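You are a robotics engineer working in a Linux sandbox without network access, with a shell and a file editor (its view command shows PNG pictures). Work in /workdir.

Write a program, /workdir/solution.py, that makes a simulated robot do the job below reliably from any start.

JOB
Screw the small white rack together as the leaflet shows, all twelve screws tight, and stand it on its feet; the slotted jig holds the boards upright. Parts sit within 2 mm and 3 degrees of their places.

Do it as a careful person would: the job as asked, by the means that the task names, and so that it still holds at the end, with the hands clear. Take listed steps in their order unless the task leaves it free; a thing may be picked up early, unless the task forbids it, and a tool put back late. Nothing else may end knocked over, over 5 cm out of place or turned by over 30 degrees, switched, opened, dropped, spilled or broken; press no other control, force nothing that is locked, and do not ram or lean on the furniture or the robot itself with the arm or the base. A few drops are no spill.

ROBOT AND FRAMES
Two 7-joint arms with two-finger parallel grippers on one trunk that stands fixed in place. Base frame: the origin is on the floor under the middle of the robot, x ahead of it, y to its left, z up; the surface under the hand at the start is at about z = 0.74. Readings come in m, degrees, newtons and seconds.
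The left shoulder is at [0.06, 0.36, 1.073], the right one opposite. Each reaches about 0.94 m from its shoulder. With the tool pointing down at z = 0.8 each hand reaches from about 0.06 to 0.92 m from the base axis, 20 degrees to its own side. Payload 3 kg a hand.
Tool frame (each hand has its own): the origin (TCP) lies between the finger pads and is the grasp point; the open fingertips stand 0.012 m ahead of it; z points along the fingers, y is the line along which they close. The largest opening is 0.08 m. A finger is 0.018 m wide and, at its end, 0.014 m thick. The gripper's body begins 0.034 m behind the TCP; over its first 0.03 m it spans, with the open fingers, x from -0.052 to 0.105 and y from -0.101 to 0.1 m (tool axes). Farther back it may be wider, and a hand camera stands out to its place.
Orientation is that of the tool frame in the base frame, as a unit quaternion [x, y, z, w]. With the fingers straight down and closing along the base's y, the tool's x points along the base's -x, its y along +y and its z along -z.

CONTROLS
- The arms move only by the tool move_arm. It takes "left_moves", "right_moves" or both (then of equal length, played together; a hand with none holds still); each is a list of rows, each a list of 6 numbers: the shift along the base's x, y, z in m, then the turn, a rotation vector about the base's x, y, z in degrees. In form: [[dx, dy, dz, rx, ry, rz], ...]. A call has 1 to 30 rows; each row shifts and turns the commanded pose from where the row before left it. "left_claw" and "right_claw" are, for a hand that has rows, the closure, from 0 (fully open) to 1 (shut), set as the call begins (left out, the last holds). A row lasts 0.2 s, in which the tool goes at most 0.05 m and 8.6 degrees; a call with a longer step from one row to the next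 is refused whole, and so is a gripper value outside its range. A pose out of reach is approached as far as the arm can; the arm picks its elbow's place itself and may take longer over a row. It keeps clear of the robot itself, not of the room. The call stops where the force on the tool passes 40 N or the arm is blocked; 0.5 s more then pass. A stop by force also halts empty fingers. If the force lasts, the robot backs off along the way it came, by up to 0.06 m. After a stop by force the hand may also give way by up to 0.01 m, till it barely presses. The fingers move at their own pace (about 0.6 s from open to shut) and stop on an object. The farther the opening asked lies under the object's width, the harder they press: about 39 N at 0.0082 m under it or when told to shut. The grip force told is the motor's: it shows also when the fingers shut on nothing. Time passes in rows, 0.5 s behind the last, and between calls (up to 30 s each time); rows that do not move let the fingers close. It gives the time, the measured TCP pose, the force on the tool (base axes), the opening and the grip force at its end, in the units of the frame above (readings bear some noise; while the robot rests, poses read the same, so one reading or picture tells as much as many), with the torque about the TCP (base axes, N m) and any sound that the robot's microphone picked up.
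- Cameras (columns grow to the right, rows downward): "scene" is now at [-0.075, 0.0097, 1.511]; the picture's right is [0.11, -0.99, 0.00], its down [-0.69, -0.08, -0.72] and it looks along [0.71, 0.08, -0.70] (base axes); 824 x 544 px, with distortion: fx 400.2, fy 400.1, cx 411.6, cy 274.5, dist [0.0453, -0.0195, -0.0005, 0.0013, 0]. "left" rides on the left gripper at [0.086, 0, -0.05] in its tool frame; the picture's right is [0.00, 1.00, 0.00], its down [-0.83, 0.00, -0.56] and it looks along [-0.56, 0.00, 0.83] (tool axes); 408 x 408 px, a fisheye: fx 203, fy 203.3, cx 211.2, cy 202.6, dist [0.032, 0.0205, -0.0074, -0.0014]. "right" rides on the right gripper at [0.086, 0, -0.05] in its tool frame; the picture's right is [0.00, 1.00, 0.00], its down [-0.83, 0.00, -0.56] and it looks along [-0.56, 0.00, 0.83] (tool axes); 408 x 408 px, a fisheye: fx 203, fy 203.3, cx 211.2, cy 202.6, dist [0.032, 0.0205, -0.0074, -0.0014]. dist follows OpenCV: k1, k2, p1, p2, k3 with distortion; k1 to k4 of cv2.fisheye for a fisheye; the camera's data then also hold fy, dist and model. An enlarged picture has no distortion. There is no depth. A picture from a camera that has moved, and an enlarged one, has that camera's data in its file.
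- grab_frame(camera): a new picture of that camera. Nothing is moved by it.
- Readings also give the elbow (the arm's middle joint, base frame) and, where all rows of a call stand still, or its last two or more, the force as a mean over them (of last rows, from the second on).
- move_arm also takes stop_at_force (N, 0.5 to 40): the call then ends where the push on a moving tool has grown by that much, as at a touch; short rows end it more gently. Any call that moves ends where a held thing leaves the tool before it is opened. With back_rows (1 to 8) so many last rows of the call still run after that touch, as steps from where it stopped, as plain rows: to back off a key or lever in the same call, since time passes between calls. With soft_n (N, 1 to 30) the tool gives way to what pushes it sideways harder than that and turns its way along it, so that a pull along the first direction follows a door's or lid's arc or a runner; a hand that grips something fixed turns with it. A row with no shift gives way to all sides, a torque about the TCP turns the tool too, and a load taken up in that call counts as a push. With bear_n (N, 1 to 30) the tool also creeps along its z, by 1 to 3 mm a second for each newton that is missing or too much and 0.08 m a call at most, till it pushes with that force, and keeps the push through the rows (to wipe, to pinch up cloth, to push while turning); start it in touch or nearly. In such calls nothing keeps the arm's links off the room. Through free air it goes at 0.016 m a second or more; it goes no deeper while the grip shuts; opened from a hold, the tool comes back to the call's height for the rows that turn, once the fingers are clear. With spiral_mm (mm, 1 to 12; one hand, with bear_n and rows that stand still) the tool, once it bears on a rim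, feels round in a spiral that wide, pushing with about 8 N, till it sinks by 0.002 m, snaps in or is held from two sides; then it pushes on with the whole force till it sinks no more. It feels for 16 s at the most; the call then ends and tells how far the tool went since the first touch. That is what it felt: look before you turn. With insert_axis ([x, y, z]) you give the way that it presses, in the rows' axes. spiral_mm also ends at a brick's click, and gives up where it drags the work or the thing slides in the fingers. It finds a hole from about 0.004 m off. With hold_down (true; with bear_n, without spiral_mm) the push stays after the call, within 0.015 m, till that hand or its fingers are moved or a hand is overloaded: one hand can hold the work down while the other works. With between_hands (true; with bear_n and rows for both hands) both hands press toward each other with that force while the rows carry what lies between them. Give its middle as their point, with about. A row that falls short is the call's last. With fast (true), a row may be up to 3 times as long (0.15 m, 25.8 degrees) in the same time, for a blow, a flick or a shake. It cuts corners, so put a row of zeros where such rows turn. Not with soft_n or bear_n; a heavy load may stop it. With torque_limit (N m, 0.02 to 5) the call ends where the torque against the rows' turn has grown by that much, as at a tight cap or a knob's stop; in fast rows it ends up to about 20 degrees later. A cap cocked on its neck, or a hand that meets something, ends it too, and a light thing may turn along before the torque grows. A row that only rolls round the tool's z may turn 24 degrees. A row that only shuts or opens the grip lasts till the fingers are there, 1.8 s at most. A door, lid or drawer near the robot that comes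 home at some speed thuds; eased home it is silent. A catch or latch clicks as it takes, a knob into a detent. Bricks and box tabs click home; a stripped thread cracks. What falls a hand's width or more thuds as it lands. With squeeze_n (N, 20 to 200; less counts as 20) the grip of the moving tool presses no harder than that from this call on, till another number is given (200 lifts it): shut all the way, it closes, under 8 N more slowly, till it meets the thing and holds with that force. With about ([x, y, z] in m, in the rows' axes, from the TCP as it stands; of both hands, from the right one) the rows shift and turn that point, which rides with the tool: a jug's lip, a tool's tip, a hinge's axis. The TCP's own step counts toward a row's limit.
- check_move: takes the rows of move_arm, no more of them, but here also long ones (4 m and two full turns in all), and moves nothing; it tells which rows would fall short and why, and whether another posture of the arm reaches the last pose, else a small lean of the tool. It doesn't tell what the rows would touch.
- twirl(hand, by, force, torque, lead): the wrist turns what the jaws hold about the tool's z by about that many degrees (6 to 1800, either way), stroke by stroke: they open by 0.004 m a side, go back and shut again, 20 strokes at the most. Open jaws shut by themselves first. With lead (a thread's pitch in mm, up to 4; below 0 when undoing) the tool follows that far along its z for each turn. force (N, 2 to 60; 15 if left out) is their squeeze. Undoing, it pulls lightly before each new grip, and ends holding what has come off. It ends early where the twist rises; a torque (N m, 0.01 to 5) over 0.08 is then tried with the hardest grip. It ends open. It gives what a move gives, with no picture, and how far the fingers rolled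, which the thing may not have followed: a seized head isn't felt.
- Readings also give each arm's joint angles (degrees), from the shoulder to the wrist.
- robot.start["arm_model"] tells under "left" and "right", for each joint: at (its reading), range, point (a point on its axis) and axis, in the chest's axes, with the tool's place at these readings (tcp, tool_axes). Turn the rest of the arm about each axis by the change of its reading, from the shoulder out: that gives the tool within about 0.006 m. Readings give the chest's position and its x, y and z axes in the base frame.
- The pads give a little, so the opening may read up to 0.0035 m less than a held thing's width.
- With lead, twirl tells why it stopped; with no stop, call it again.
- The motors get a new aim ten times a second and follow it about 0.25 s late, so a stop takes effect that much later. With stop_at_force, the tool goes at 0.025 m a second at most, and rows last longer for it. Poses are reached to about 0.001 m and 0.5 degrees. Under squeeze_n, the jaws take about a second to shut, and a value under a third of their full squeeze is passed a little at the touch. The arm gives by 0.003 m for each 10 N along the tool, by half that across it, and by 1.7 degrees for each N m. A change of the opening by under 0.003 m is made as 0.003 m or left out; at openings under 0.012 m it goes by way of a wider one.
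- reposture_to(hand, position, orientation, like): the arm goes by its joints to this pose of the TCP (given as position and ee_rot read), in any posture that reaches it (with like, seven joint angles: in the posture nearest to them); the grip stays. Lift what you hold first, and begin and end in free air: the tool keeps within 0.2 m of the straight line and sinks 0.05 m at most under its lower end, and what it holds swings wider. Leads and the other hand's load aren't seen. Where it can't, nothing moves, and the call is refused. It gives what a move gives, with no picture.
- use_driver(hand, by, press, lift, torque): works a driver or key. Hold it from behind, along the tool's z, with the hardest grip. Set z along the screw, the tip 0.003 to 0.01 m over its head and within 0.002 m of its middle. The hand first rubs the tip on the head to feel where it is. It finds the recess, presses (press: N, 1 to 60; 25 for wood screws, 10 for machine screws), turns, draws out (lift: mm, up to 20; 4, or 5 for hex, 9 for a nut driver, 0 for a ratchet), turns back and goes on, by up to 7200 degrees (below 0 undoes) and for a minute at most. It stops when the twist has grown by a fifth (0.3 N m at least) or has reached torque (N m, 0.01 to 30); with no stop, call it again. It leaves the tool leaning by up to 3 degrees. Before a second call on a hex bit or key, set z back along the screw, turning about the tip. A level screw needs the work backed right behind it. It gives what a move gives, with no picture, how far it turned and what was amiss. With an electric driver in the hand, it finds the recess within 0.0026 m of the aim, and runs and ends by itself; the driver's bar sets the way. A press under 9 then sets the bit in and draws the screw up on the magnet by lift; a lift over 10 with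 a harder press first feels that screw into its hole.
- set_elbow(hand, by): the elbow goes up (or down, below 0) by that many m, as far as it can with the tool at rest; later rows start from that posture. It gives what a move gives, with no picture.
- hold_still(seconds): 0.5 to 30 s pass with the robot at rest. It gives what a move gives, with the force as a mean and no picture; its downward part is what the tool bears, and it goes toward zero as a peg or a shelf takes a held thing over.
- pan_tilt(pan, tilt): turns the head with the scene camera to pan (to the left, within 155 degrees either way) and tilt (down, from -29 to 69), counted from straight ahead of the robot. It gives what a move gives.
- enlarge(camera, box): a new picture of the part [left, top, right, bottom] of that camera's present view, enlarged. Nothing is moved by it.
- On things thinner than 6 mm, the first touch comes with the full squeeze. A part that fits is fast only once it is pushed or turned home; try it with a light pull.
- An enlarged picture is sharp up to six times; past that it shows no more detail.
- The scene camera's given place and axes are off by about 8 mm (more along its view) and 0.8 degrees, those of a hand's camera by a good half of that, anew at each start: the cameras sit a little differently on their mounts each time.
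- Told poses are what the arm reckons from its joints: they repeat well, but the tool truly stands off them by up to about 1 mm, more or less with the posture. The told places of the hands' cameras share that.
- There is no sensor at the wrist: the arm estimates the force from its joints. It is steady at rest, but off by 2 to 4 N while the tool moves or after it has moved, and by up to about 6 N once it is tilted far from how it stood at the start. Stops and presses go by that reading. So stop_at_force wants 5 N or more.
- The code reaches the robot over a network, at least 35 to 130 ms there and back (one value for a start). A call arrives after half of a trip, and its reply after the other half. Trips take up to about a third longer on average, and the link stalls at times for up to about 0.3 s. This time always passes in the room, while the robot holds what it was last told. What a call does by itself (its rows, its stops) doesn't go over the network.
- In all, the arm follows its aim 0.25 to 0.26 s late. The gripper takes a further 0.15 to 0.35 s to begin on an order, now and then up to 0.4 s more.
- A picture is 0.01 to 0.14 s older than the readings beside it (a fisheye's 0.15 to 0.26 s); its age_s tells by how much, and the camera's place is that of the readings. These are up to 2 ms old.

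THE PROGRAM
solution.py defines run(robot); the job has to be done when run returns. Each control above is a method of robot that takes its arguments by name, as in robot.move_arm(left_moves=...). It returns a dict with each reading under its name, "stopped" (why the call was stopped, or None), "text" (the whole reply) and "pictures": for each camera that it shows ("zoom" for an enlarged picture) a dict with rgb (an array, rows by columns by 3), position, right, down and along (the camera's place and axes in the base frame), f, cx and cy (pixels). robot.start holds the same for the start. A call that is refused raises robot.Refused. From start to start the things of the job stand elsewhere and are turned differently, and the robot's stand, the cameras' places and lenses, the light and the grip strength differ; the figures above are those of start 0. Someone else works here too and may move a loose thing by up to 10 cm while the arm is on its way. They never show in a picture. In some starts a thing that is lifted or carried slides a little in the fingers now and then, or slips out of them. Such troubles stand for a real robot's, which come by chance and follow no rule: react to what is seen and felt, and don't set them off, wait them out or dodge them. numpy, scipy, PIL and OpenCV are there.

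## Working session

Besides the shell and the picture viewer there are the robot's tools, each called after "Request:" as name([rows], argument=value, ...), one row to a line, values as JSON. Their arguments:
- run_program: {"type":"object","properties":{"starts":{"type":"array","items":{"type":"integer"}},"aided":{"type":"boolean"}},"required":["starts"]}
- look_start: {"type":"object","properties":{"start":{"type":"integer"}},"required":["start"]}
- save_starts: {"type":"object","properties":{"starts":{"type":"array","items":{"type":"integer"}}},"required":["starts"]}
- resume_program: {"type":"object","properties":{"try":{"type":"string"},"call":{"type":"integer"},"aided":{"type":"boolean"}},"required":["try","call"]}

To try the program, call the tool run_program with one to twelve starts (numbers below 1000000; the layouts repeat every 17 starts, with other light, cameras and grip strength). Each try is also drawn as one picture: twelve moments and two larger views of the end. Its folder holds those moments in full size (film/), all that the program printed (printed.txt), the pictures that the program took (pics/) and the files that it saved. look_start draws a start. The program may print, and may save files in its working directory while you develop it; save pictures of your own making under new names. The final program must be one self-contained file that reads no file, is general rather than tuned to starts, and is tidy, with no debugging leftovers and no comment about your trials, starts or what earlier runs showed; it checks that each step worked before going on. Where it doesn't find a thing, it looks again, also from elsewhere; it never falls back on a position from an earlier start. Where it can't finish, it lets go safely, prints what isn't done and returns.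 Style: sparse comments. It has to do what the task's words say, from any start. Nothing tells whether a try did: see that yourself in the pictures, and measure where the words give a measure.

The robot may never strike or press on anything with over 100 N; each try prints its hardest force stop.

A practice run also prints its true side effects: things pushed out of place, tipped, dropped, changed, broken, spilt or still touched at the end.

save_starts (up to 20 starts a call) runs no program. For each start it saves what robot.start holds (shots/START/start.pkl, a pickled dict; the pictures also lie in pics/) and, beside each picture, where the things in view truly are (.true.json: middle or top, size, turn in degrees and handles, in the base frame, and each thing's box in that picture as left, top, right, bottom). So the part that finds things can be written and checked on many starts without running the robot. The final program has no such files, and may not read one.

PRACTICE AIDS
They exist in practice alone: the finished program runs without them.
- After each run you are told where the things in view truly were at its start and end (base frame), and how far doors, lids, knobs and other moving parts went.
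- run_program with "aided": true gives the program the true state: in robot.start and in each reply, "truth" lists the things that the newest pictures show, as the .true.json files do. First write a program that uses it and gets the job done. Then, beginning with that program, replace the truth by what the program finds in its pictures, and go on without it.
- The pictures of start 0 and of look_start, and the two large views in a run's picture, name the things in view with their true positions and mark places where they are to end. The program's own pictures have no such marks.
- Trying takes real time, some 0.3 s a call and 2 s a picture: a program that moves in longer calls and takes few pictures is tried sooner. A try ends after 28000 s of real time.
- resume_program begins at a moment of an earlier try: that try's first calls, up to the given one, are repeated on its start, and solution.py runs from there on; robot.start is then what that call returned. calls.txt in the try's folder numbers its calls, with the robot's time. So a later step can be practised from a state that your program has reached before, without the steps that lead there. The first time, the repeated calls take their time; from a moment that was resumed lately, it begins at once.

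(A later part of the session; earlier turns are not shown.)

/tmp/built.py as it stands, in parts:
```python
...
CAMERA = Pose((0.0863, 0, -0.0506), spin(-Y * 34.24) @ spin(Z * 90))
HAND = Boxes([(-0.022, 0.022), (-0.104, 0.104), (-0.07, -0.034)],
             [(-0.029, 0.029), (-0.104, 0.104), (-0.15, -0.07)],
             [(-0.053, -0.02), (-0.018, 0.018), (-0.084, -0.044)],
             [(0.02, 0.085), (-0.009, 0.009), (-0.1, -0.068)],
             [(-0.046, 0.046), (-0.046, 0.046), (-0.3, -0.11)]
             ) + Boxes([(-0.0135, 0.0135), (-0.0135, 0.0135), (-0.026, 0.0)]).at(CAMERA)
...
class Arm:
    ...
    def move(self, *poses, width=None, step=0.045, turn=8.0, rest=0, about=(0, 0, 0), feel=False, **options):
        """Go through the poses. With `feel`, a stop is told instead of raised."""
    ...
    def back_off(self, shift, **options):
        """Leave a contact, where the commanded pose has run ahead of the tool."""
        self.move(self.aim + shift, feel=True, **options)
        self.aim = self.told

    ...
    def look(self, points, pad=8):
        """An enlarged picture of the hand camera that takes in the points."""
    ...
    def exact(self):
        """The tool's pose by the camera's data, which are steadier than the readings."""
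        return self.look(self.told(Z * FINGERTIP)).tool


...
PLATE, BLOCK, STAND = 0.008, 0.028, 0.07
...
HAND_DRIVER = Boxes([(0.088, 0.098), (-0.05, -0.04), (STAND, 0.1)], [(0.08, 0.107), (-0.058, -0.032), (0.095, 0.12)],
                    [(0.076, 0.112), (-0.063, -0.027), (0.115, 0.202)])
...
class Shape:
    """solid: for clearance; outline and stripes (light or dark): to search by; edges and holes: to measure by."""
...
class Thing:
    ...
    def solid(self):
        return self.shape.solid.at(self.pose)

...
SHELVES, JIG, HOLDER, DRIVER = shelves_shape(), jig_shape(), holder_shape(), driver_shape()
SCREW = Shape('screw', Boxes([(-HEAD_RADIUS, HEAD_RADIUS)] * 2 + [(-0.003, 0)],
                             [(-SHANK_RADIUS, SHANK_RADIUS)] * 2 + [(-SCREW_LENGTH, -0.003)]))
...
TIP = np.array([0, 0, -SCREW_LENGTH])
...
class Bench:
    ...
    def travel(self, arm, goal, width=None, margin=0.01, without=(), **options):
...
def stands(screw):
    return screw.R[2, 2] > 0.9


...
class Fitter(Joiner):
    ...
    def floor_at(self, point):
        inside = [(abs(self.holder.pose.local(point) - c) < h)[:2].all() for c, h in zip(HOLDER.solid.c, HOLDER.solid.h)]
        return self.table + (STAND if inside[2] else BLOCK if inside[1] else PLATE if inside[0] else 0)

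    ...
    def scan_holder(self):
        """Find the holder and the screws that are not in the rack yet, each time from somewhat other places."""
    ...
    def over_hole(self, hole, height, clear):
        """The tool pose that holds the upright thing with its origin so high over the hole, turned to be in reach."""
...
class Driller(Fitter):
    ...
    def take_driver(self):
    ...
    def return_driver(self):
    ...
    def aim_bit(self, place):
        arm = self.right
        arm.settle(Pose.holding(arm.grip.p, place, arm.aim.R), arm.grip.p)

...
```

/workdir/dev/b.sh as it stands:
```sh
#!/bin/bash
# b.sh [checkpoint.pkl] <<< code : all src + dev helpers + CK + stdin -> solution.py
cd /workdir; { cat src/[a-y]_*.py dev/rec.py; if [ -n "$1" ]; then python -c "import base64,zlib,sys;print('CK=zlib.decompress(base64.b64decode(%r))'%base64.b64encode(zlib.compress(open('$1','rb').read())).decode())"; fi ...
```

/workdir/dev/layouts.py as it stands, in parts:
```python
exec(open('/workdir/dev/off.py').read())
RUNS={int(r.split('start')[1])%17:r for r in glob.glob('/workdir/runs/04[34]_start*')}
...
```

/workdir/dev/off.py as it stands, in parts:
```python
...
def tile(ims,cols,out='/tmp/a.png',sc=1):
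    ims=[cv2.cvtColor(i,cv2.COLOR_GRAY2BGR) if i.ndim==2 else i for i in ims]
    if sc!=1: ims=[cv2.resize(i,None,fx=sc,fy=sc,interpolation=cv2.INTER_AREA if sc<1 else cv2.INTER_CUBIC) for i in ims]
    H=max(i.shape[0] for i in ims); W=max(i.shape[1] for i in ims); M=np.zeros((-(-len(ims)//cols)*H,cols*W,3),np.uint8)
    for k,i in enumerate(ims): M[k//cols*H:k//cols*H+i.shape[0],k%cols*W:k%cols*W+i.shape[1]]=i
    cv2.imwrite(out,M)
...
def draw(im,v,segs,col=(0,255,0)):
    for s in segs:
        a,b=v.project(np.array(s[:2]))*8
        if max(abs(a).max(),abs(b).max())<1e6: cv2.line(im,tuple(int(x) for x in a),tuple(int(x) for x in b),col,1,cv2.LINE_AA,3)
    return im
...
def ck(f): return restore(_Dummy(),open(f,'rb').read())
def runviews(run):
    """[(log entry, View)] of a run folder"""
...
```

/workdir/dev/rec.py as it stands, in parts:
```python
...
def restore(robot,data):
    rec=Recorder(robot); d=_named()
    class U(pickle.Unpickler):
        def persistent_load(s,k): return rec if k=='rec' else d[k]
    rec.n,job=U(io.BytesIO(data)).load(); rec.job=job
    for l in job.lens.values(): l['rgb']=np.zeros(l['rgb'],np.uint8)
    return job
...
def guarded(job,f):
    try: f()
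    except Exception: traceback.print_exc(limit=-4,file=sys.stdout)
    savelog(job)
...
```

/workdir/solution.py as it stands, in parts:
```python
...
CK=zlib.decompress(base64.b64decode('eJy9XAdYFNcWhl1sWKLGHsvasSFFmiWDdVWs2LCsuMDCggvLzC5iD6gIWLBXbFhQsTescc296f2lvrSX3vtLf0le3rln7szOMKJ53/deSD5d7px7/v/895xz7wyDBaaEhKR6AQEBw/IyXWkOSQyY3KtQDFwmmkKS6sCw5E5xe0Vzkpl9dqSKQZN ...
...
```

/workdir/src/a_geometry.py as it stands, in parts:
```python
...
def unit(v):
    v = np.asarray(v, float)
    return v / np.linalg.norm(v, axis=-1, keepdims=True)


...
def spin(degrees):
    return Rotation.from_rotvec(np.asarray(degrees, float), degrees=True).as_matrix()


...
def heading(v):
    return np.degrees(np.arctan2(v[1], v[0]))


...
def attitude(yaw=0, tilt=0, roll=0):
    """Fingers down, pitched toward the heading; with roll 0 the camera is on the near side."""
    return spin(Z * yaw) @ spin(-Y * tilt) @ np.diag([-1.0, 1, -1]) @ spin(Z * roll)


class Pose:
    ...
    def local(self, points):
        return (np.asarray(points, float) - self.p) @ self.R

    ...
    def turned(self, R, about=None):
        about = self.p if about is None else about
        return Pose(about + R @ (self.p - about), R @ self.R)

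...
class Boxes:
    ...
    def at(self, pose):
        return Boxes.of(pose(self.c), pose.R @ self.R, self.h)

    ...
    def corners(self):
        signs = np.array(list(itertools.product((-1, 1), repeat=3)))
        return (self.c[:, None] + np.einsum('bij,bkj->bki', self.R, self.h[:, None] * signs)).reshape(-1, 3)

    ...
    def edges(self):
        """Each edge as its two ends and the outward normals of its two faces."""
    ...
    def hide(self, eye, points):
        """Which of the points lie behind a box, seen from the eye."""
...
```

View /tmp/a.png

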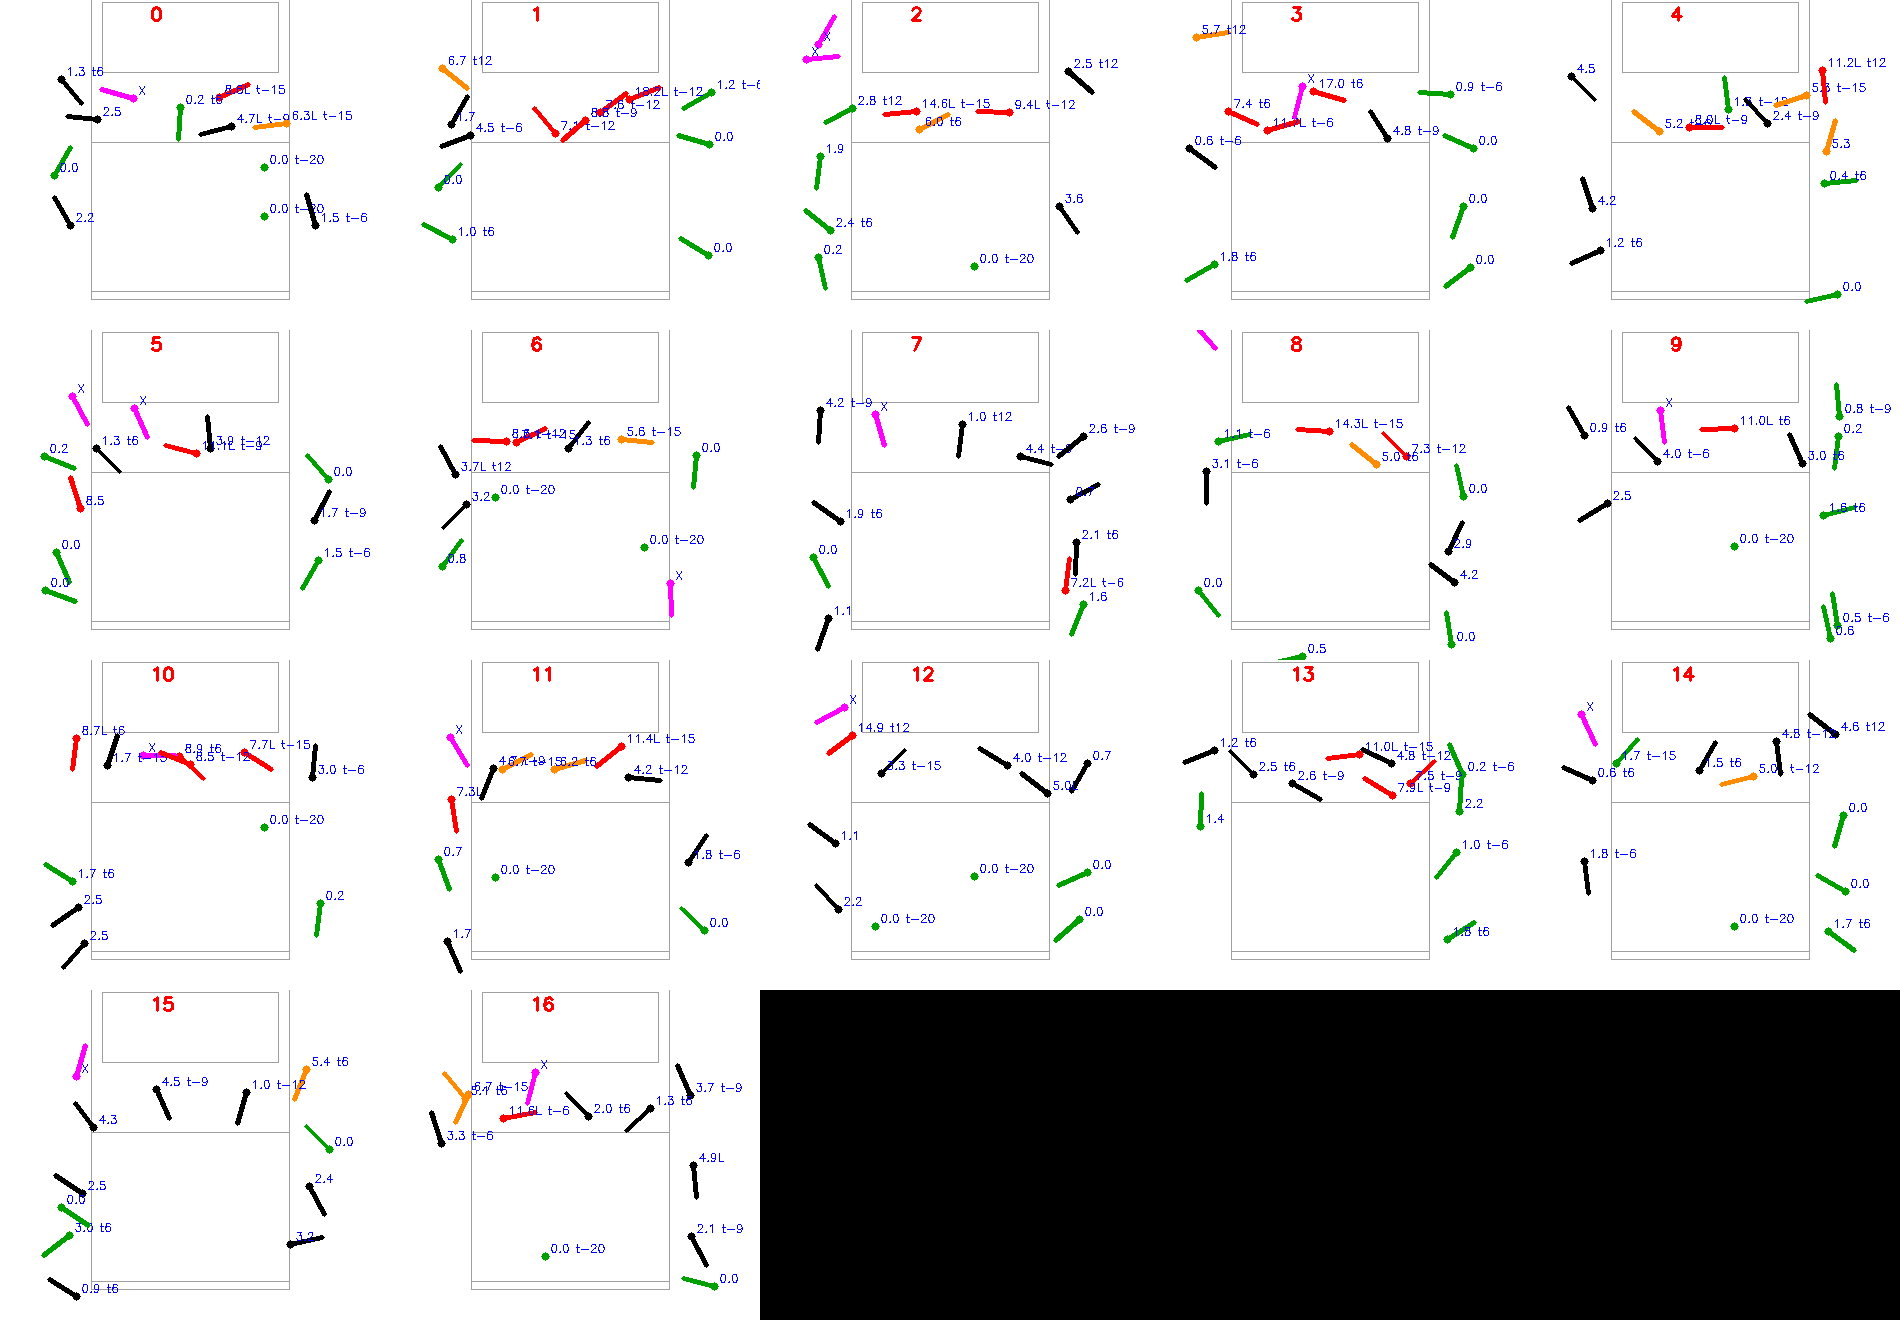

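```bash
cd /workdir; grep CK runs/043_start45/notes.txt; dev/b.sh runs/043_start45/ck_scan.pkl <<'EOF'
def run(robot):
    j=restore(robot,CK); arm=j.right; H=j.holder.pose; j.hand_driver.shape=Shape('hand driver',HAND_DRIVER)
    def probe(x,y,R,top,low):
        p=Pose(H([x,y,top]),R); arm.move(p,rest=1)
        s=arm.move(Pose(H([x,y,low]),R),step=0.003,feel=True,stop_at_force=6)
        z=arm.exact().p[2]-H.p[2]; arm.back_off(Z*(top-z),step=0.02); return bool(s),z
    def go():
        R=attitude(H.yaw,0)
        j.travel(arm,Pose(H([0.01,-0.14,0.06]),R),width=0)
        for d in (0.08,0.055,0.028):
            for dx in (0.046,0.038,0.031,0.025,0.018):
                s,z=probe(0.061-dx,-0.08-d,R,0.045,0.013 if d>0.03 else 0.021)
                print('d',d,'dx',dx,s,'underside z',round(z-STAND,4))
        for dx in (0.041,0.047,0.051):
            s,z=probe(0.061-dx,-0.085,R,0.045,0.021); print('bump dx',dx,s,round(z-STAND,4))
        for t in (19,24):
            R=attitude(H.yaw-90,t); j.travel(arm,Pose(H([-0.075,-0.125,0.05]),R))
            s,z=probe(-0.075,-0.125,R,0.04,0.014); print('camera tilt',t,s,round(z-BLOCK,4),'model',-HAND.at(Pose(R=R)).corners()[:,2].min())
        j.take_driver()
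        L=0.053; todo=[s for s in j.screws if j.floor_at(s.pose(TIP/2))>j.table+0.004 and not stands(s.pose) or H.local(s.pose.p)[0]>0.03]
        for s in todo:
            u=unit((s.pose(TIP)-s.pose.p)*[1,1,0]); apex=s.pose.p+u*L; n=np.cross(Z,u)
            sg=1 if np.cross(Z,-u)[0]<0 else -1
            z=j.floor_at(s.pose(TIP/4))+0.0008
            pts=[apex+spin(Z*a*sg)@(-u*(L-0.009)) for a in (-11,0,10,20)]
            pts=[np.r_[p[:2],z] for p in pts]
            try:
                pose=j.over_hole(pts[0],0.0,0.0)
            except Trouble as t: print(t); continue
            j.travel(arm,pose+Z*0.03,margin=0.004); arm.move(pose+Z*0.006,step=0.012); j.aim_bit(pts[0]+Z*0.004)
            v=arm.look(s.corners(0.03))
            st=arm.move(arm.aim-Z*0.004,step=0.002,feel=True,stop_at_force=6,rest=2)
            v=arm.look(s.corners(0.03))
            a0=arm.aim
            st2=arm.move(*[a0+(p-pts[0]) for p in pts[1:]],step=0.002,feel=True,stop_at_force=8,rest=2)
            v=arm.look(s.corners(0.03))
            arm.back_off(Z*0.03,step=0.012)
            v=arm.look(s.corners(0.03))
            pred=s.pose.turned(spin(Z*sg*26),apex)
            print('rake',st,st2,H.local(s.pose.p),round(heading(u)),'pred',H.local(pred.p),round(heading(-pred.R[:,2])))
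        j.return_driver(); j.scan_holder()
        for s in j.screws: print(H.local(s.pose.p),round(heading(-s.pose.R[:,2])))
    guarded(j,go)
EOF
```

```text
  72.6 #60 CK 2
  83.5 #75 CK scan
```

Request:
resume_program(try="runs/043_start45", call=75, aided=true)

```text
start 45: the program ran to its end; ended at 285 s after 194 calls; force stops 0; side effects: none; picture: runs/045_start45/film.png
truly, at the start (base frame, m): small ladder frame middle [0.695, 0.0, 0.747], turned -90.0 degrees; small shelf board middle [0.793, 0.453, 0.795], turned -2.0 degrees; small shelf board middle [0.791, 0.403, 0.795], turned -2.0 degrees; small shelf board middle [0.79, 0.353, 0.795], turned -2.0 degrees; small ladder frame middle [0.752, 0.241, 0.764], turned 10.0 degrees; black screw middle [0.67, -0.413, 0.743], turned 107.0 degrees; black screw middle [0.637, -0.194, 0.743], turned -97.0 degrees; electric cross screwdriver middle [0.872, -0.256, 0.901], turned -90.0 degrees; way bar (green end pushed in: it drives in; red: o middle [0.867, -0.256, 0.85], slid to 0.005 (shut -0.005, open 0.005); screw holder middle [0.78, -0.3, 0.775], turned -90.0 degrees; cross screwdriver middle [0.874, -0.345, 0.843], turned -90.0 degrees; electric cross screwdriver shaft middle [0.873, -0.255, 0.797], turned to -0.1 degrees (shut 0.0, open 360.0); shelf board insert middle [0.789, 0.328, 0.755], turned -92.0 degrees; slotted jig middle [0.855, -0.002, 0.76], turned -94.0 degrees
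truly, at the end (base frame, m): small ladder frame middle [0.695, 0.0, 0.747], turned -90.0 degrees; small shelf board middle [0.793, 0.453, 0.795], turned -2.0 degrees; small shelf board middle [0.791, 0.403, 0.795], turned -2.0 degrees; small shelf board middle [0.79, 0.353, 0.795], turned -2.0 degrees; small ladder frame middle [0.752, 0.241, 0.764], turned 10.0 degrees; black screw middle [0.781, -0.37, 0.751], turned -7.0 degrees; black screw middle [0.798, -0.308, 0.751], turned 39.0 degrees; black screw middle [0.67, -0.413, 0.743], turned 107.0 degrees; black screw middle [0.637, -0.194, 0.743], turned -97.0 degrees; black screw middle [0.71, -0.233, 0.763], turned -66.0 degrees; black screw middle [0.735, -0.416, 0.743], turned 26.0 degrees; black screw middle [0.782, -0.242, 0.751], turned 19.0 degrees; black screw middle [0.812, -0.186, 0.743], turned -44.0 degrees; black screw middle [0.712, -0.185, 0.743], turned -102.0 degrees; black screw middle [0.803, -0.262, 0.751], turned 52.0 degrees; black screw middle [0.804, -0.342, 0.751], turned 14.0 degrees
truly, parts that move: way bar (green end pushed in: it drives in; red: o slides from -5 (shut) to 5 (open) mm: 5 at the start, 5 to 5 on the way, 5 at the end; electric cross screwdriver shaft turns from 0 (shut) to 360 (open) degrees: -0.1 at the start, -0.1 to -0.1 on the way, -0.1 at the end
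d 0.08 dx 0.046 False underside z -0.056
d 0.08 dx 0.038 False underside z -0.0568
d 0.08 dx 0.031 False underside z -0.0572
d 0.08 dx 0.025 False underside z -0.0565
d 0.08 dx 0.018 True underside z -0.0382
d 0.055 dx 0.046 False underside z -0.056
d 0.055 dx 0.038 False underside z -0.0564
d 0.055 dx 0.031 False underside z -0.0559
d 0.055 dx 0.025 False underside z -0.057
d 0.055 dx 0.018 True underside z -0.0373
d 0.028 dx 0.046 False underside z -0.0484
d 0.028 dx 0.038 False underside z -0.0488
d 0.028 dx 0.031 False underside z -0.0489
d 0.028 dx 0.025 False underside z -0.05
d 0.028 dx 0.018 True underside z -0.0381
bump dx 0.041 True -0.0445
bump dx 0.047 True -0.0448
bump dx 0.051 True -0.0441
camera tilt 19 True -0.0128 model -0.008931191658214755
camera tilt 24 True -0.0069 model 0.00035448714097810474
rake None None [ 0.0205 -0.0525  0.0126] -95 pred [-0.0031 -0.056   0.0126] -69
rake None None [ 0.0491 -0.0475  0.0126] 128 pred [ 0.0275 -0.0576  0.0126] 102
rake None None [0.0278 0.0143 0.0126] -73 pred [0.007  0.0025 0.0126] -47
rake None None [0.0289 0.0691 0.0126] 158 pred [0.0153 0.0496 0.0126] 132
rake None None [0.0276 0.0618 0.0126] -62 pred [0.0097 0.0461 0.0126] -36
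rake None None [0.0569 0.1086 0.0046] -150 pred [0.0406 0.126  0.0046] -124
[-0.0697  0.0673  0.0379] -180
[0.0012 0.1084 0.0046] -169
[0.0396 0.1266 0.0046] -123
[0.0074 0.0025 0.0126] -48
[0.0108 0.0464 0.0126] -38
[-0.1197 -0.1233  0.0046] 47
[ 0.0278 -0.0573  0.0126] 103
[-0.0568 -0.1076  0.0046] -34
[-0.0531  0.1196  0.0046] -161
[0.0046 0.043  0.0126] 102
[ 0.0016 -0.0554  0.0126] -96
[-0.13   -0.0917  0.0046] -3
```

```bash
cd /workdir; grep -n -A14 "STEP 4" runs/042_start24/notes.txt | cut -c1-200; cat > /tmp/t.py <<'EOF'
exec(open('/workdir/dev/off.py').read())
j=ck('/workdir/runs/042_start24/ck_4.pkl'); V=runviews('/workdir/runs/042_start24')
V=[(l,v) for l,v in V if l['tag']=='s4'][:3]; ims=[]
for t in j.things:
    if t.shape is not SCREW: print(t.shape.name,t.pose.p)
for l,v in V:
    im=draw(v.rgb[:,:,::-1].copy(),v,j.jig.solid.edges()); ims.append(im); print(l['n'],l['cam'],v.pose.p)
    for t in j.things:
        if t is not j.jig and t.solid.hide(v.pose.p,j.jig.corners(0)).any(): print('hidden by',t.shape.name,t.solid.hide(v.pose.p,j.jig.corners(0)).sum())
tile(ims,3)
EOF
python /tmp/t.py
```

```text
65: 325.4 #222 STEP 4 fetch the jig cpu 48 wall 20:18:13
66- 330.5 #224 edges jig False 0 0.0 [0.89   0.006  0.7803] [0. 0. 1.]
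67- 330.5 #224 edges jig False 0 0.0 [0.888  0.006  0.7803] [0. 0. 0.]
68- 332.0 #226 edges jig False 0 0.0 [0.89   0.006  0.7803] [0. 0. 1.]
69- 336.8 #229 edges jig True 283 0.63 [0.8894 0.0061 0.7803] [0.   0.   0.81]
70- 342.2 #231 edges jig False 0 0.0 [0.8894 0.0061 0.7803] [0.   0.   0.81]
71- 346.8 #234 edges jig True 260 0.58 [0.8895 0.0061 0.7803] [0.   0.   0.81]
72- 346.8 #234 cannot find the jig again; trying again
73- 352.2 #236 edges jig False 0 0.0 [0.8895 0.0061 0.7803] [0.   0.   0.81]
74- 352.2 #236 edges jig False 0 0.0 [0.8895 0.0061 0.7803] [0.   0.   1.81]
75- 353.7 #238 edges jig False 0 0.0 [0.8895 0.0061 0.7803] [0.   0.   0.81]
76- 358.3 #241 edges jig True 288 0.64 [0.8895 0.0059 0.7803] [0.  0.  0.8]
77- 363.7 #243 edges jig False 0 0.0 [0.8895 0.0059 0.7803] [0.  0.  0.8]
78- 367.5 #246 edges jig True 293 0.65 [0.8898 0.006  0.7803] [0.   0.   0.79]
79- 367.5 #246 cannot find the jig again; trying again
first frame [0.8558 0.2613 0.7864]
second frame [0.8958 0.2619 0.7716]
jig [0.89   0.006  0.7803]
holder [ 0.8301 -0.3002  0.7395]
driver [ 0.9228 -0.2546  0.7475]
hand driver [ 0.8301 -0.3002  0.7395]
board [0.8391 0.364  0.7958]
board [0.84   0.414  0.7958]
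board [0.8409 0.464  0.7958]
insert [0.84   0.414  0.7958]
backdrop [1.0095 0.     0.7403]
backdrop [1.125  0.     0.7403]
224 left [0.7629 0.0339 1.0097]
226 left [0.7627 0.0339 1.0101]
228 scene [-0.0821 -0.0005  1.5165]
```

View /tmp/a.png

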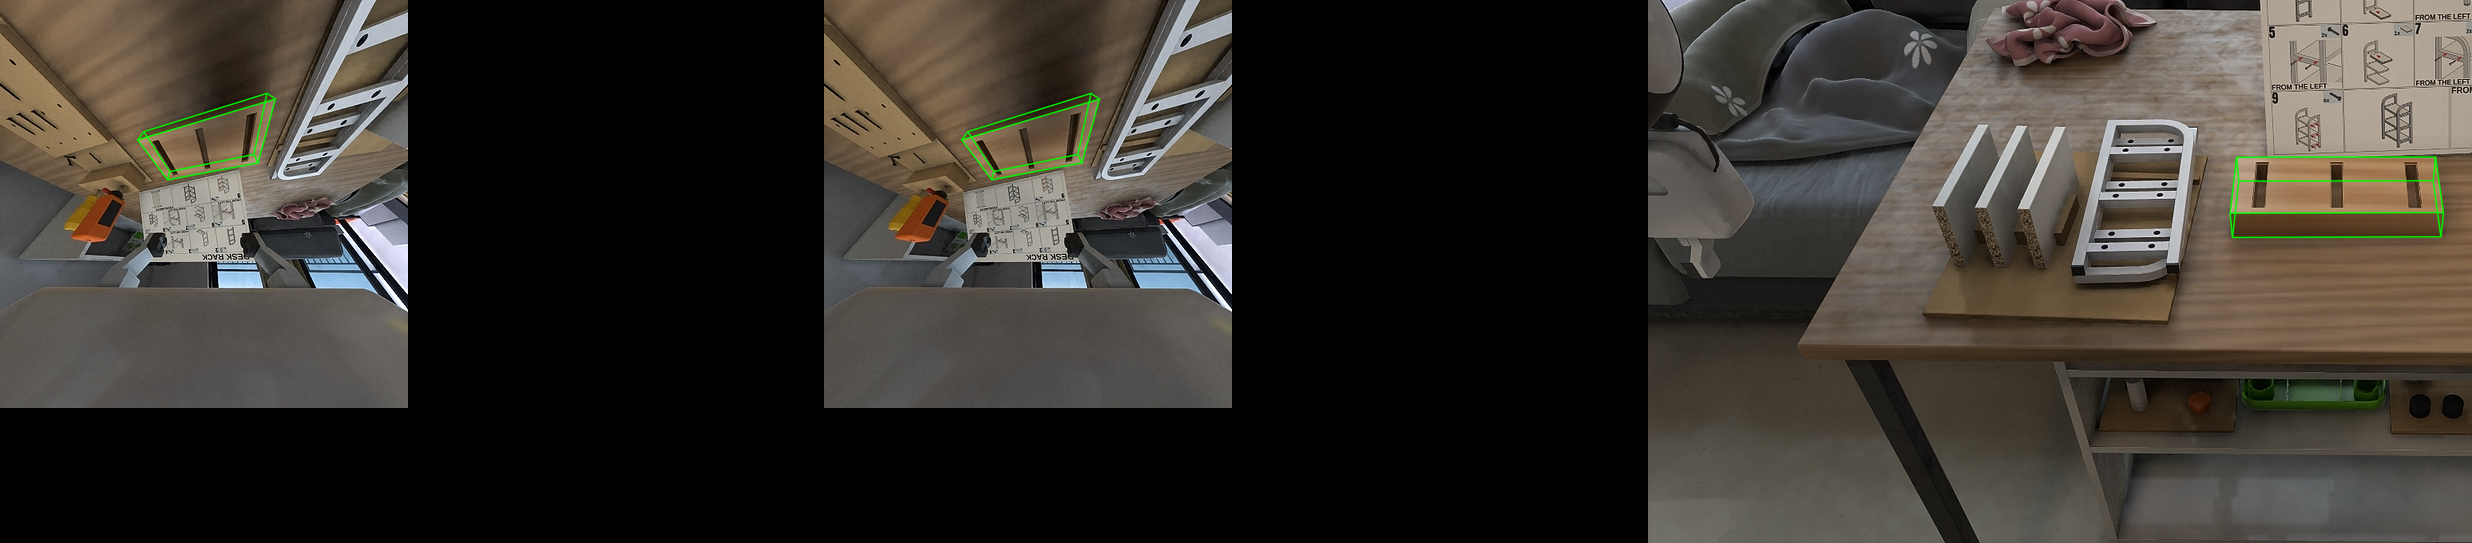

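```bash
cd /workdir; grep -A30 "STEP 10" runs/042_start27/notes.txt | cut -c1-170; cat > /tmp/t.py <<'EOF'
exec(open('/workdir/dev/off.py').read())
j=ck('/workdir/runs/042_start24/ck_4.pkl'); print('eye in camera box axes',CAMERA.local(j.left.mount.p),CAMERA.local(j.right.mount.p))
j=ck('/workdir/runs/042_start27/ck_10.pkl'); V=runviews('/workdir/runs/042_start27')
V=[(l,v) for l,v in V if l['tag']=='s10'][:6]; ims=[]
for l,v in V:
    im=draw(v.rgb[:,:,::-1].copy(),v,j.shelves.pose(SHELVES.outline[:,:2])); ims.append(cv2.resize(im,(612,612)) if l['cam']!='scene' else cv2.resize(im,(612,404))); print(l['n'],l['cam'],v.pose.p)
tile(ims,3)
EOF
python /tmp/t.py
```

```text
1234.2 #836 STEP 10 lay the second frame on the boards cpu 112 wall 20:46:13
1242.8 #840 edges boards False 92 0.39 [0.6149 0.0234 0.9245] [ -0.    -0.   -90.09]
1242.8 #840 holes boards 6 1.0 [0.6147 0.0227 0.9245] [ -0.   -0.  -90.4]
1242.8 #840 edges boards True 105 0.44 [ 0.6148 -0.0763  0.9245] [  0.     0.   -89.38]
1242.8 #840 holes boards 4 1.0 [ 0.614  -0.0771  0.9245] [ -0.   -0.  -90.3]
1244.9 #842 edges boards False 74 0.32 [ 0.617  -0.0765  0.9245] [  0.     0.   -88.87]
1244.9 #842 holes boards 8 1.0 [ 0.6143 -0.0772  0.9245] [ -0.    -0.   -90.07]
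1244.9 #845 edges boards False 100 0.38 [ 0.6151 -0.0769  0.9245] [ -0.    -0.   -90.01]
1244.9 #845 holes boards 10 0.83 [ 0.6146 -0.077   0.9245] [ -0.    -0.   -90.13]
1244.9 #845 holes at [ 0.0616  0.0922  0.1117 -0.2948 -0.0327  0.033   0.0517 -0.1691 -0.      0.     -2.2481  0.6271]
1247.6 #849 aim (np.float64(1.0), 6) [-0.3543  0.4213  0.    ] -0.006111455723200265
1251.1 #851 holes second frame 12 1.0 [0.6955 0.2634 0.7724] [-0.12  0.03 -3.57]
1254.8 #855 holes second frame 12 1.0 [0.6944 0.2638 0.7723] [-0.1  -0.23 -3.51]
1264.4 #863 holes second frame 6 1.0 [ 0.6117 -0.0769  0.9554] [ -1.98  -1.81 -90.15]
1277.0 #875 holes second frame 0 0.0 [ 0.6146 -0.077   0.9385] [ -0.    -0.   -90.13]
1277.0 #875 holes second frame 2 1.0 [ 0.6768 -0.047   0.9385] [  0.     0.   -86.87]
1278.8 #877 holes second frame 0 0.0 [ 0.6146 -0.077   0.9385] [ -0.    -0.   -90.13]
1285.0 #881 holes second frame 2 1.0 [ 0.6863 -0.088   0.9385] [  0.     0.   -82.09]
1285.0 #881 holes second frame 0 0.0 [ 0.5566 -0.001   0.9385] [  0.     0.   -85.13]
1290.3 #883 holes second frame 0 0.0 [ 0.6146 -0.077   0.9385] [ -0.    -0.   -90.13]
1295.0 #886 holes second frame 3 0.75 [ 0.679  -0.1002  0.9385] [  0.     0.   -78.79]
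1295.0 #886 holes second frame 0 0.0 [ 0.5566 -0.003   0.9385] [  0.     0.   -85.13]
1295.0 #886 cannot find the second frame again; trying again
1302.3 #889 edges boards False 40 0.38 [ 0.6124 -0.0758  0.9245] [ -0.    -0.   -91.55]
1302.3 #889 holes boards 6 1.0 [ 0.6149 -0.0762  0.9245] [  0.     0.   -89.94]
1302.3 #889 edges boards True 58 0.62 [0.6152 0.0244 0.9245] [  0.     0.   -89.67]
1302.3 #889 holes boards 6 1.0 [0.6148 0.0238 0.9245] [  0.     0.   -89.93]
1304.4 #891 edges boards True 81 0.46 [0.6151 0.0247 0.9245] [  0.     0.   -89.87]
1304.4 #891 holes boards 8 1.0 [0.6149 0.024  0.9245] [ -0.    -0.   -90.17]
1304.4 #894 edges boards True 131 0.62 [0.6154 0.0244 0.9245] [ -0.    -0.   -90.01]
1304.4 #894 holes boards 14 1.0 [0.6151 0.0242 0.9245] [ -0.    -0.   -90.11]
eye in camera box axes [ 0.0018  0.003  -0.0015] [-0.0007 -0.0043 -0.0093]
840 left [0.5797 0.0301 1.0834]
842 left [ 0.5812 -0.0688  1.0833]
843 left [ 0.5813 -0.0685  1.0834]
844 left [ 0.5813 -0.0685  1.0834]
845 left [ 0.5813 -0.0685  1.0833]
847 left [ 0.5205 -0.08    0.9772]
```

View /tmp/a.png

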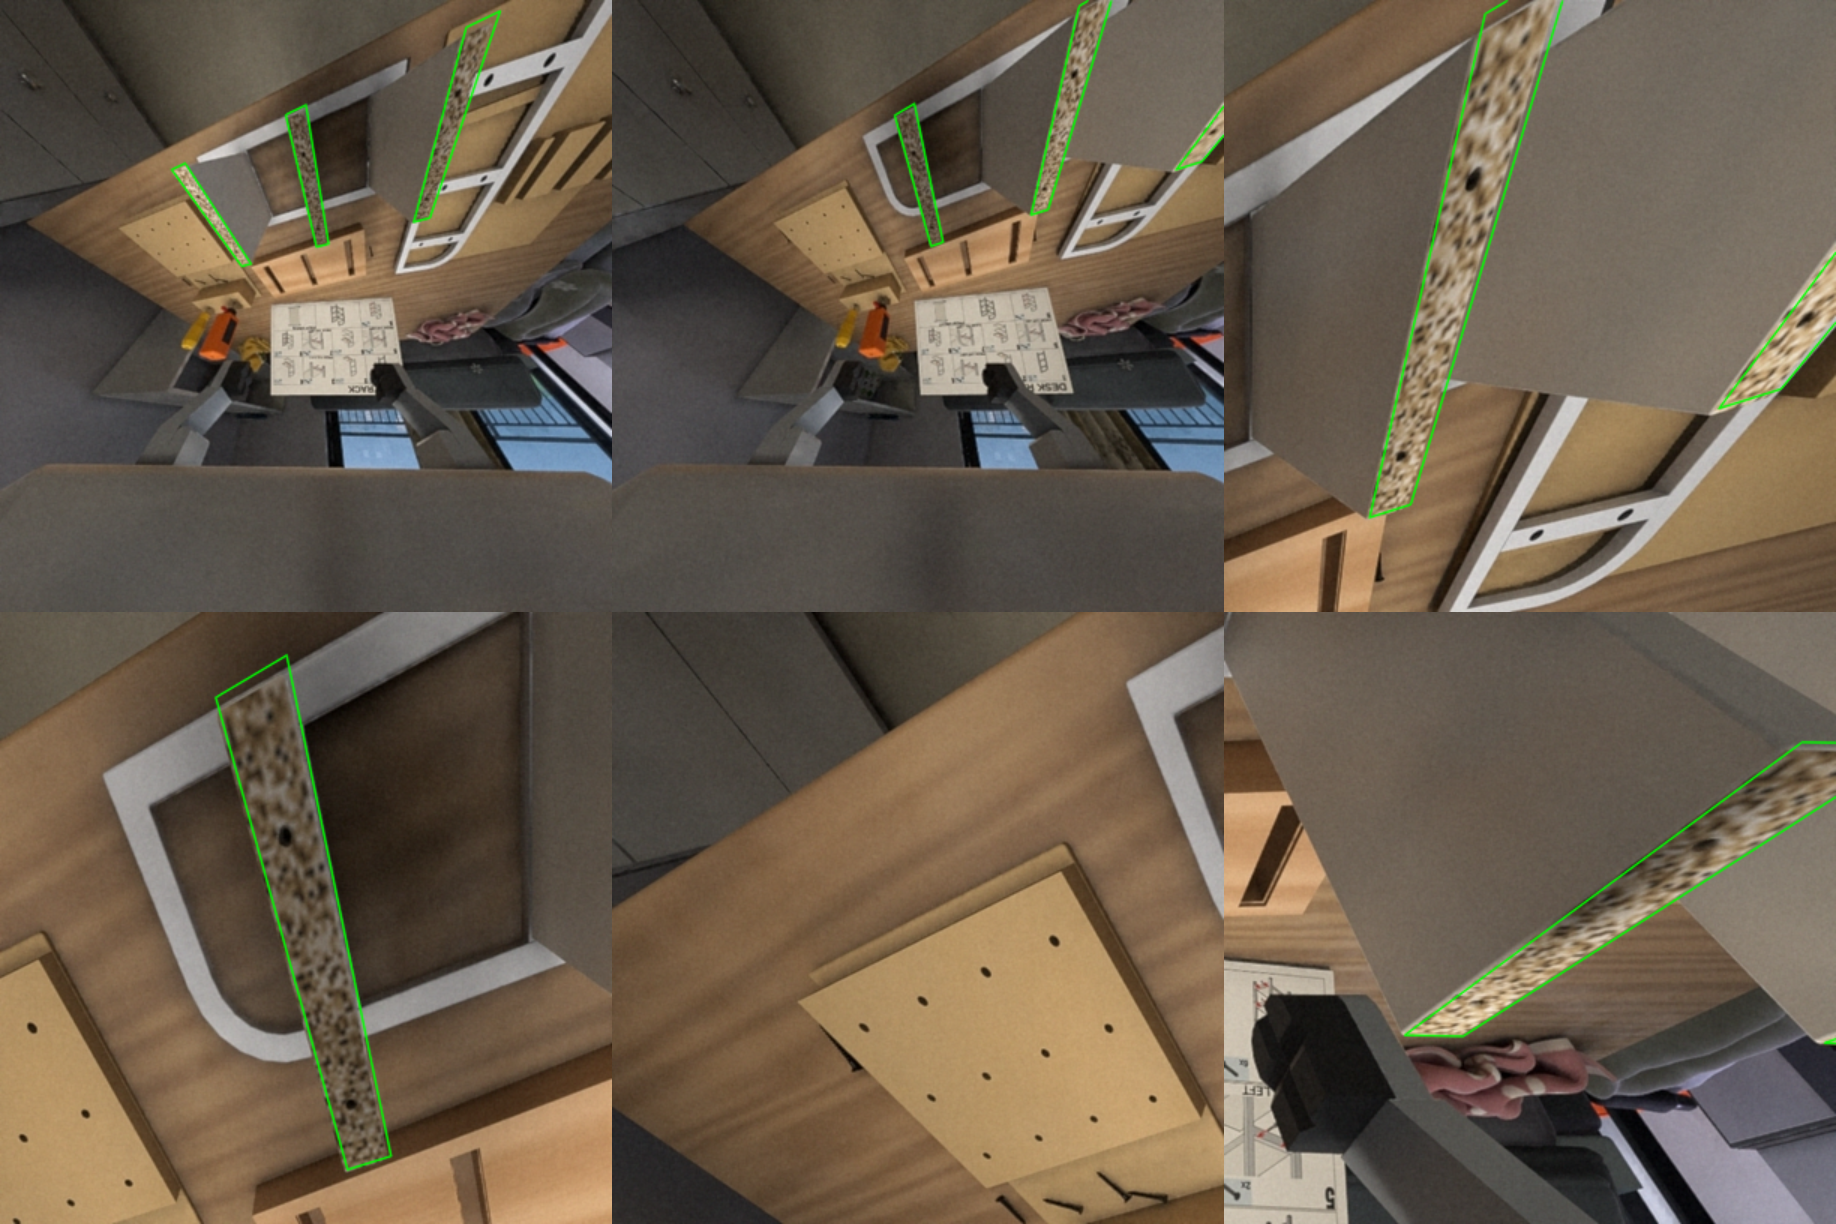

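```bash
cd /workdir; for s in 18 20 27; do echo == $s; awk '/STEP 6/,/STEP 7/' runs/042_start$s/notes.txt | grep -v "edges board True.*0.79" | cut -c1-130; done; grep -B8 -A6 "slipped" runs/042_start27/notes.txt | cut -c1-200 | head -60
```

```text
== 18
 663.5 #489 STEP 6 stand the boards in the jig cpu 178 wall 20:26:24
 679.5 #501 edges jig True 217 0.88 [ 0.6214 -0.0003  0.7797] [0.   0.   3.18]
 679.5 #503 edges board True 147 0.78 [ 0.6285 -0.0995  0.873 ] [ 126.14    3.35 -125.91]
 684.6 #508 left [ 0.0004 -0.0001 -0.0007]
 706.6 #524 edges jig True 129 0.67 [0.6219 0.0004 0.7797] [0.   0.   3.22]
 706.6 #526 edges board True 150 0.8 [ 0.6233 -0.0003  0.8722] [ 125.33    3.49 -125.99]
 710.9 #531 left [ 0.0004 -0.      0.0256]
 729.6 #532 spiral [ 0.0026 -0.0014 -0.0018]
 731.2 #533 the left arm fell short by 28 mm, 1 degrees; trying again
 742.2 #540 edges board True 98 0.83 [ 0.6246 -0.0003  0.8303] [ 126.58    3.63 -124.8 ]
 750.2 #548 edges jig True 131 0.68 [0.6228 0.0004 0.7797] [0.   0.   3.34]
 750.2 #550 edges board True 116 0.57 [0.6208 0.0012 0.8727] [ 124.82    3.61 -126.57]
 754.1 #554 left [ 0.0004 -0.0009 -0.002 ]
 774.9 #569 edges jig True 97 0.91 [ 0.6226 -0.0002  0.7797] [0.   0.   3.41]
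 774.9 #571 edges board True 105 0.52 [0.6176 0.0998 0.8703] [ 123.91    3.23 -127.48]
 779.3 #576 left [-0.0001 -0.0004  0.0237]
 785.8 #577 spiral [-0.0144 -0.0008  0.0064]
 787.8 #579 edges jig True 98 0.83 [ 0.6233 -0.      0.7797] [0.   0.   3.14]
 787.8 #581 edges board True 105 0.51 [0.6024 0.0989 0.8819] [ 138.62    3.93 -111.45]
 793.3 #586 left [ 0.0002 -0.0005 -0.0008]
 795.7 #588 CK 7
 795.7 #588 STEP 7 lay the first frame on them cpu 180 wall 20:28:58
== 20
 538.2 #399 STEP 6 stand the boards in the jig cpu 123 wall 20:24:40
 555.3 #411 edges jig True 123 0.6 [ 0.6169 -0.0564  0.7804] [0.   0.   0.86]
 555.3 #413 edges board True 152 0.92 [ 0.6202 -0.155   0.8722] [ 127.36    0.33 -126.88]
 558.1 #417 left [-0.0012 -0.0004  0.0267]
 562.2 #418 spiral [ 0.0009 -0.0007 -0.0023]
 583.5 #434 edges jig True 87 0.52 [ 0.6168 -0.0556  0.7804] [0.   0.   0.62]
 583.5 #436 edges board True 102 0.56 [ 0.6174 -0.0559  0.8729] [ 126.52    0.6  -127.36]
 588.3 #441 left [ 0.0005 -0.     -0.0025]
 609.3 #456 edges jig True 65 0.93 [ 0.6164 -0.0558  0.7804] [0.  0.  0.7]
 609.3 #458 edges board True 153 0.91 [0.6165 0.0451 0.8731] [ 127.49    0.18 -126.61]
 612.9 #462 left [ 0.0008 -0.0006 -0.0018]
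 615.2 #464 CK 7
 615.2 #464 STEP 7 lay the first frame on them cpu 125 wall 20:26:07
== 27
 490.4 #330 STEP 6 stand the boards in the jig cpu 89 wall 20:22:08
 508.6 #342 edges jig True 197 0.8 [0.6253 0.001  0.7805] [0.   0.   3.71]
 508.6 #344 edges board True 144 0.74 [ 0.6312 -0.0982  0.8727] [ 125.4     3.88 -125.59]
 514.3 #349 left [-0.0004 -0.0004 -0.0016]
 537.8 #365 edges jig True 111 0.58 [0.6256 0.0011 0.7805] [0.   0.   3.75]
 537.8 #367 edges board True 132 0.64 [0.6262 0.0015 0.8743] [ 125.17    4.22 -125.48]
 542.7 #372 left [ 0.0006 -0.0007  0.0265]
 561.7 #373 spiral [-0.0016 -0.001  -0.0009]
 563.8 #374 the left arm fell short by 27 mm, 1 degrees; trying again
 570.0 #378 edges board True 68 0.44 [0.624  0.0017 0.8346] [ 126.45    4.42 -124.91]
 575.3 #381 edges board True 84 0.7 [0.6241 0.0004 0.8319] [ 126.48    4.49 -124.94]
 583.3 #389 edges jig True 128 0.66 [0.6251 0.0009 0.7805] [0.   0.   4.22]
 583.3 #391 edges board True 136 0.71 [0.6247 0.001  0.8754] [ 124.11    4.45 -126.35]
 588.0 #396 left [-0.     -0.001   0.0302]
 593.3 #397 spiral [-0.0014 -0.0016  0.0002]
 616.2 #413 edges jig True 78 0.82 [ 0.6275 -0.0002  0.7805] [0.   0.   4.49]
 616.2 #415 edges board True 107 0.51 [0.6169 0.1008 0.8734] [ 125.32    4.93 -125.09]
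 619.7 #419 left [ 0.0002 -0.0009  0.0279]
 638.8 #420 spiral [ 0.0027 -0.0013  0.    ]
 640.5 #421 the left arm fell short by 28 mm, 1 degrees; trying again
 646.8 #425 edges board True 98 0.64 [0.6223 0.1001 0.8336] [ 125.75    4.15 -124.99]
 652.4 #428 edges board True 100 0.83 [0.6224 0.0989 0.8314] [ 125.71    4.06 -124.95]
 661.3 #436 edges jig True 78 0.84 [ 0.6291 -0.0001  0.7805] [0.   0.   4.37]
 661.3 #438 edges board True 145 0.74 [0.6203 0.1    0.8746] [ 124.65    5.03 -124.83]
 667.2 #443 left [ 0.0006 -0.0003 -0.0007]
 669.7 #445 CK 7
 669.7 #445 STEP 7 lay the first frame on them cpu 92 wall 20:25:45
 864.1 #592 width 0.0067
 879.3 #600 shifts [-0.6678 -1.0637 -1.6845 -0.2211 -0.0906  0.0808]
 879.3 #600 in hand 0.71 [-0.1152 -0.0171 -0.4589] [-3.8951  1.5248  0.0658]
 884.3 #605 in 13.339753027204694 0.013
 888.4 #608 pinch [[1.0, -0.0, 8.0], [-29.0, -0.0, 10.0]] 82
 892.2 #610 spot 0.93 [0.3053 0.4455 0.    ] 0
 897.2 #614 down [ 0.6239  0.386  -1.2238]
 899.8 #616 width 0.0064
 915.1 #622 the screw slipped from the right hand; trying again
 922.6 #637 edges holder True 1692 0.63 [ 0.7301 -0.301   0.7394] [0.   0.   0.05]
 922.6 #637 holes holder 131 0.98 [ 0.7304 -0.3009  0.7399] [0.   0.   0.08]
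 922.6 #637 screws 7 [(np.float64(-0.025), np.float64(-0.068), np.float64(0.038), -180), (np.float64(-0.036), np.float64(-0.052), np.float64(0.032), -7), (np.float64(-0.095), np.float64(-0.119), np.fl
 922.6 #637 pinch [[-2.0, -0.0, 8.0], [-32.0, 0.0, 10.0]] -7
 937.3 #639 spot 1.0 [-0.6791  0.6831  0.    ] 0
 942.2 #643 down [ 0.7401  0.0829 -1.0369]
```

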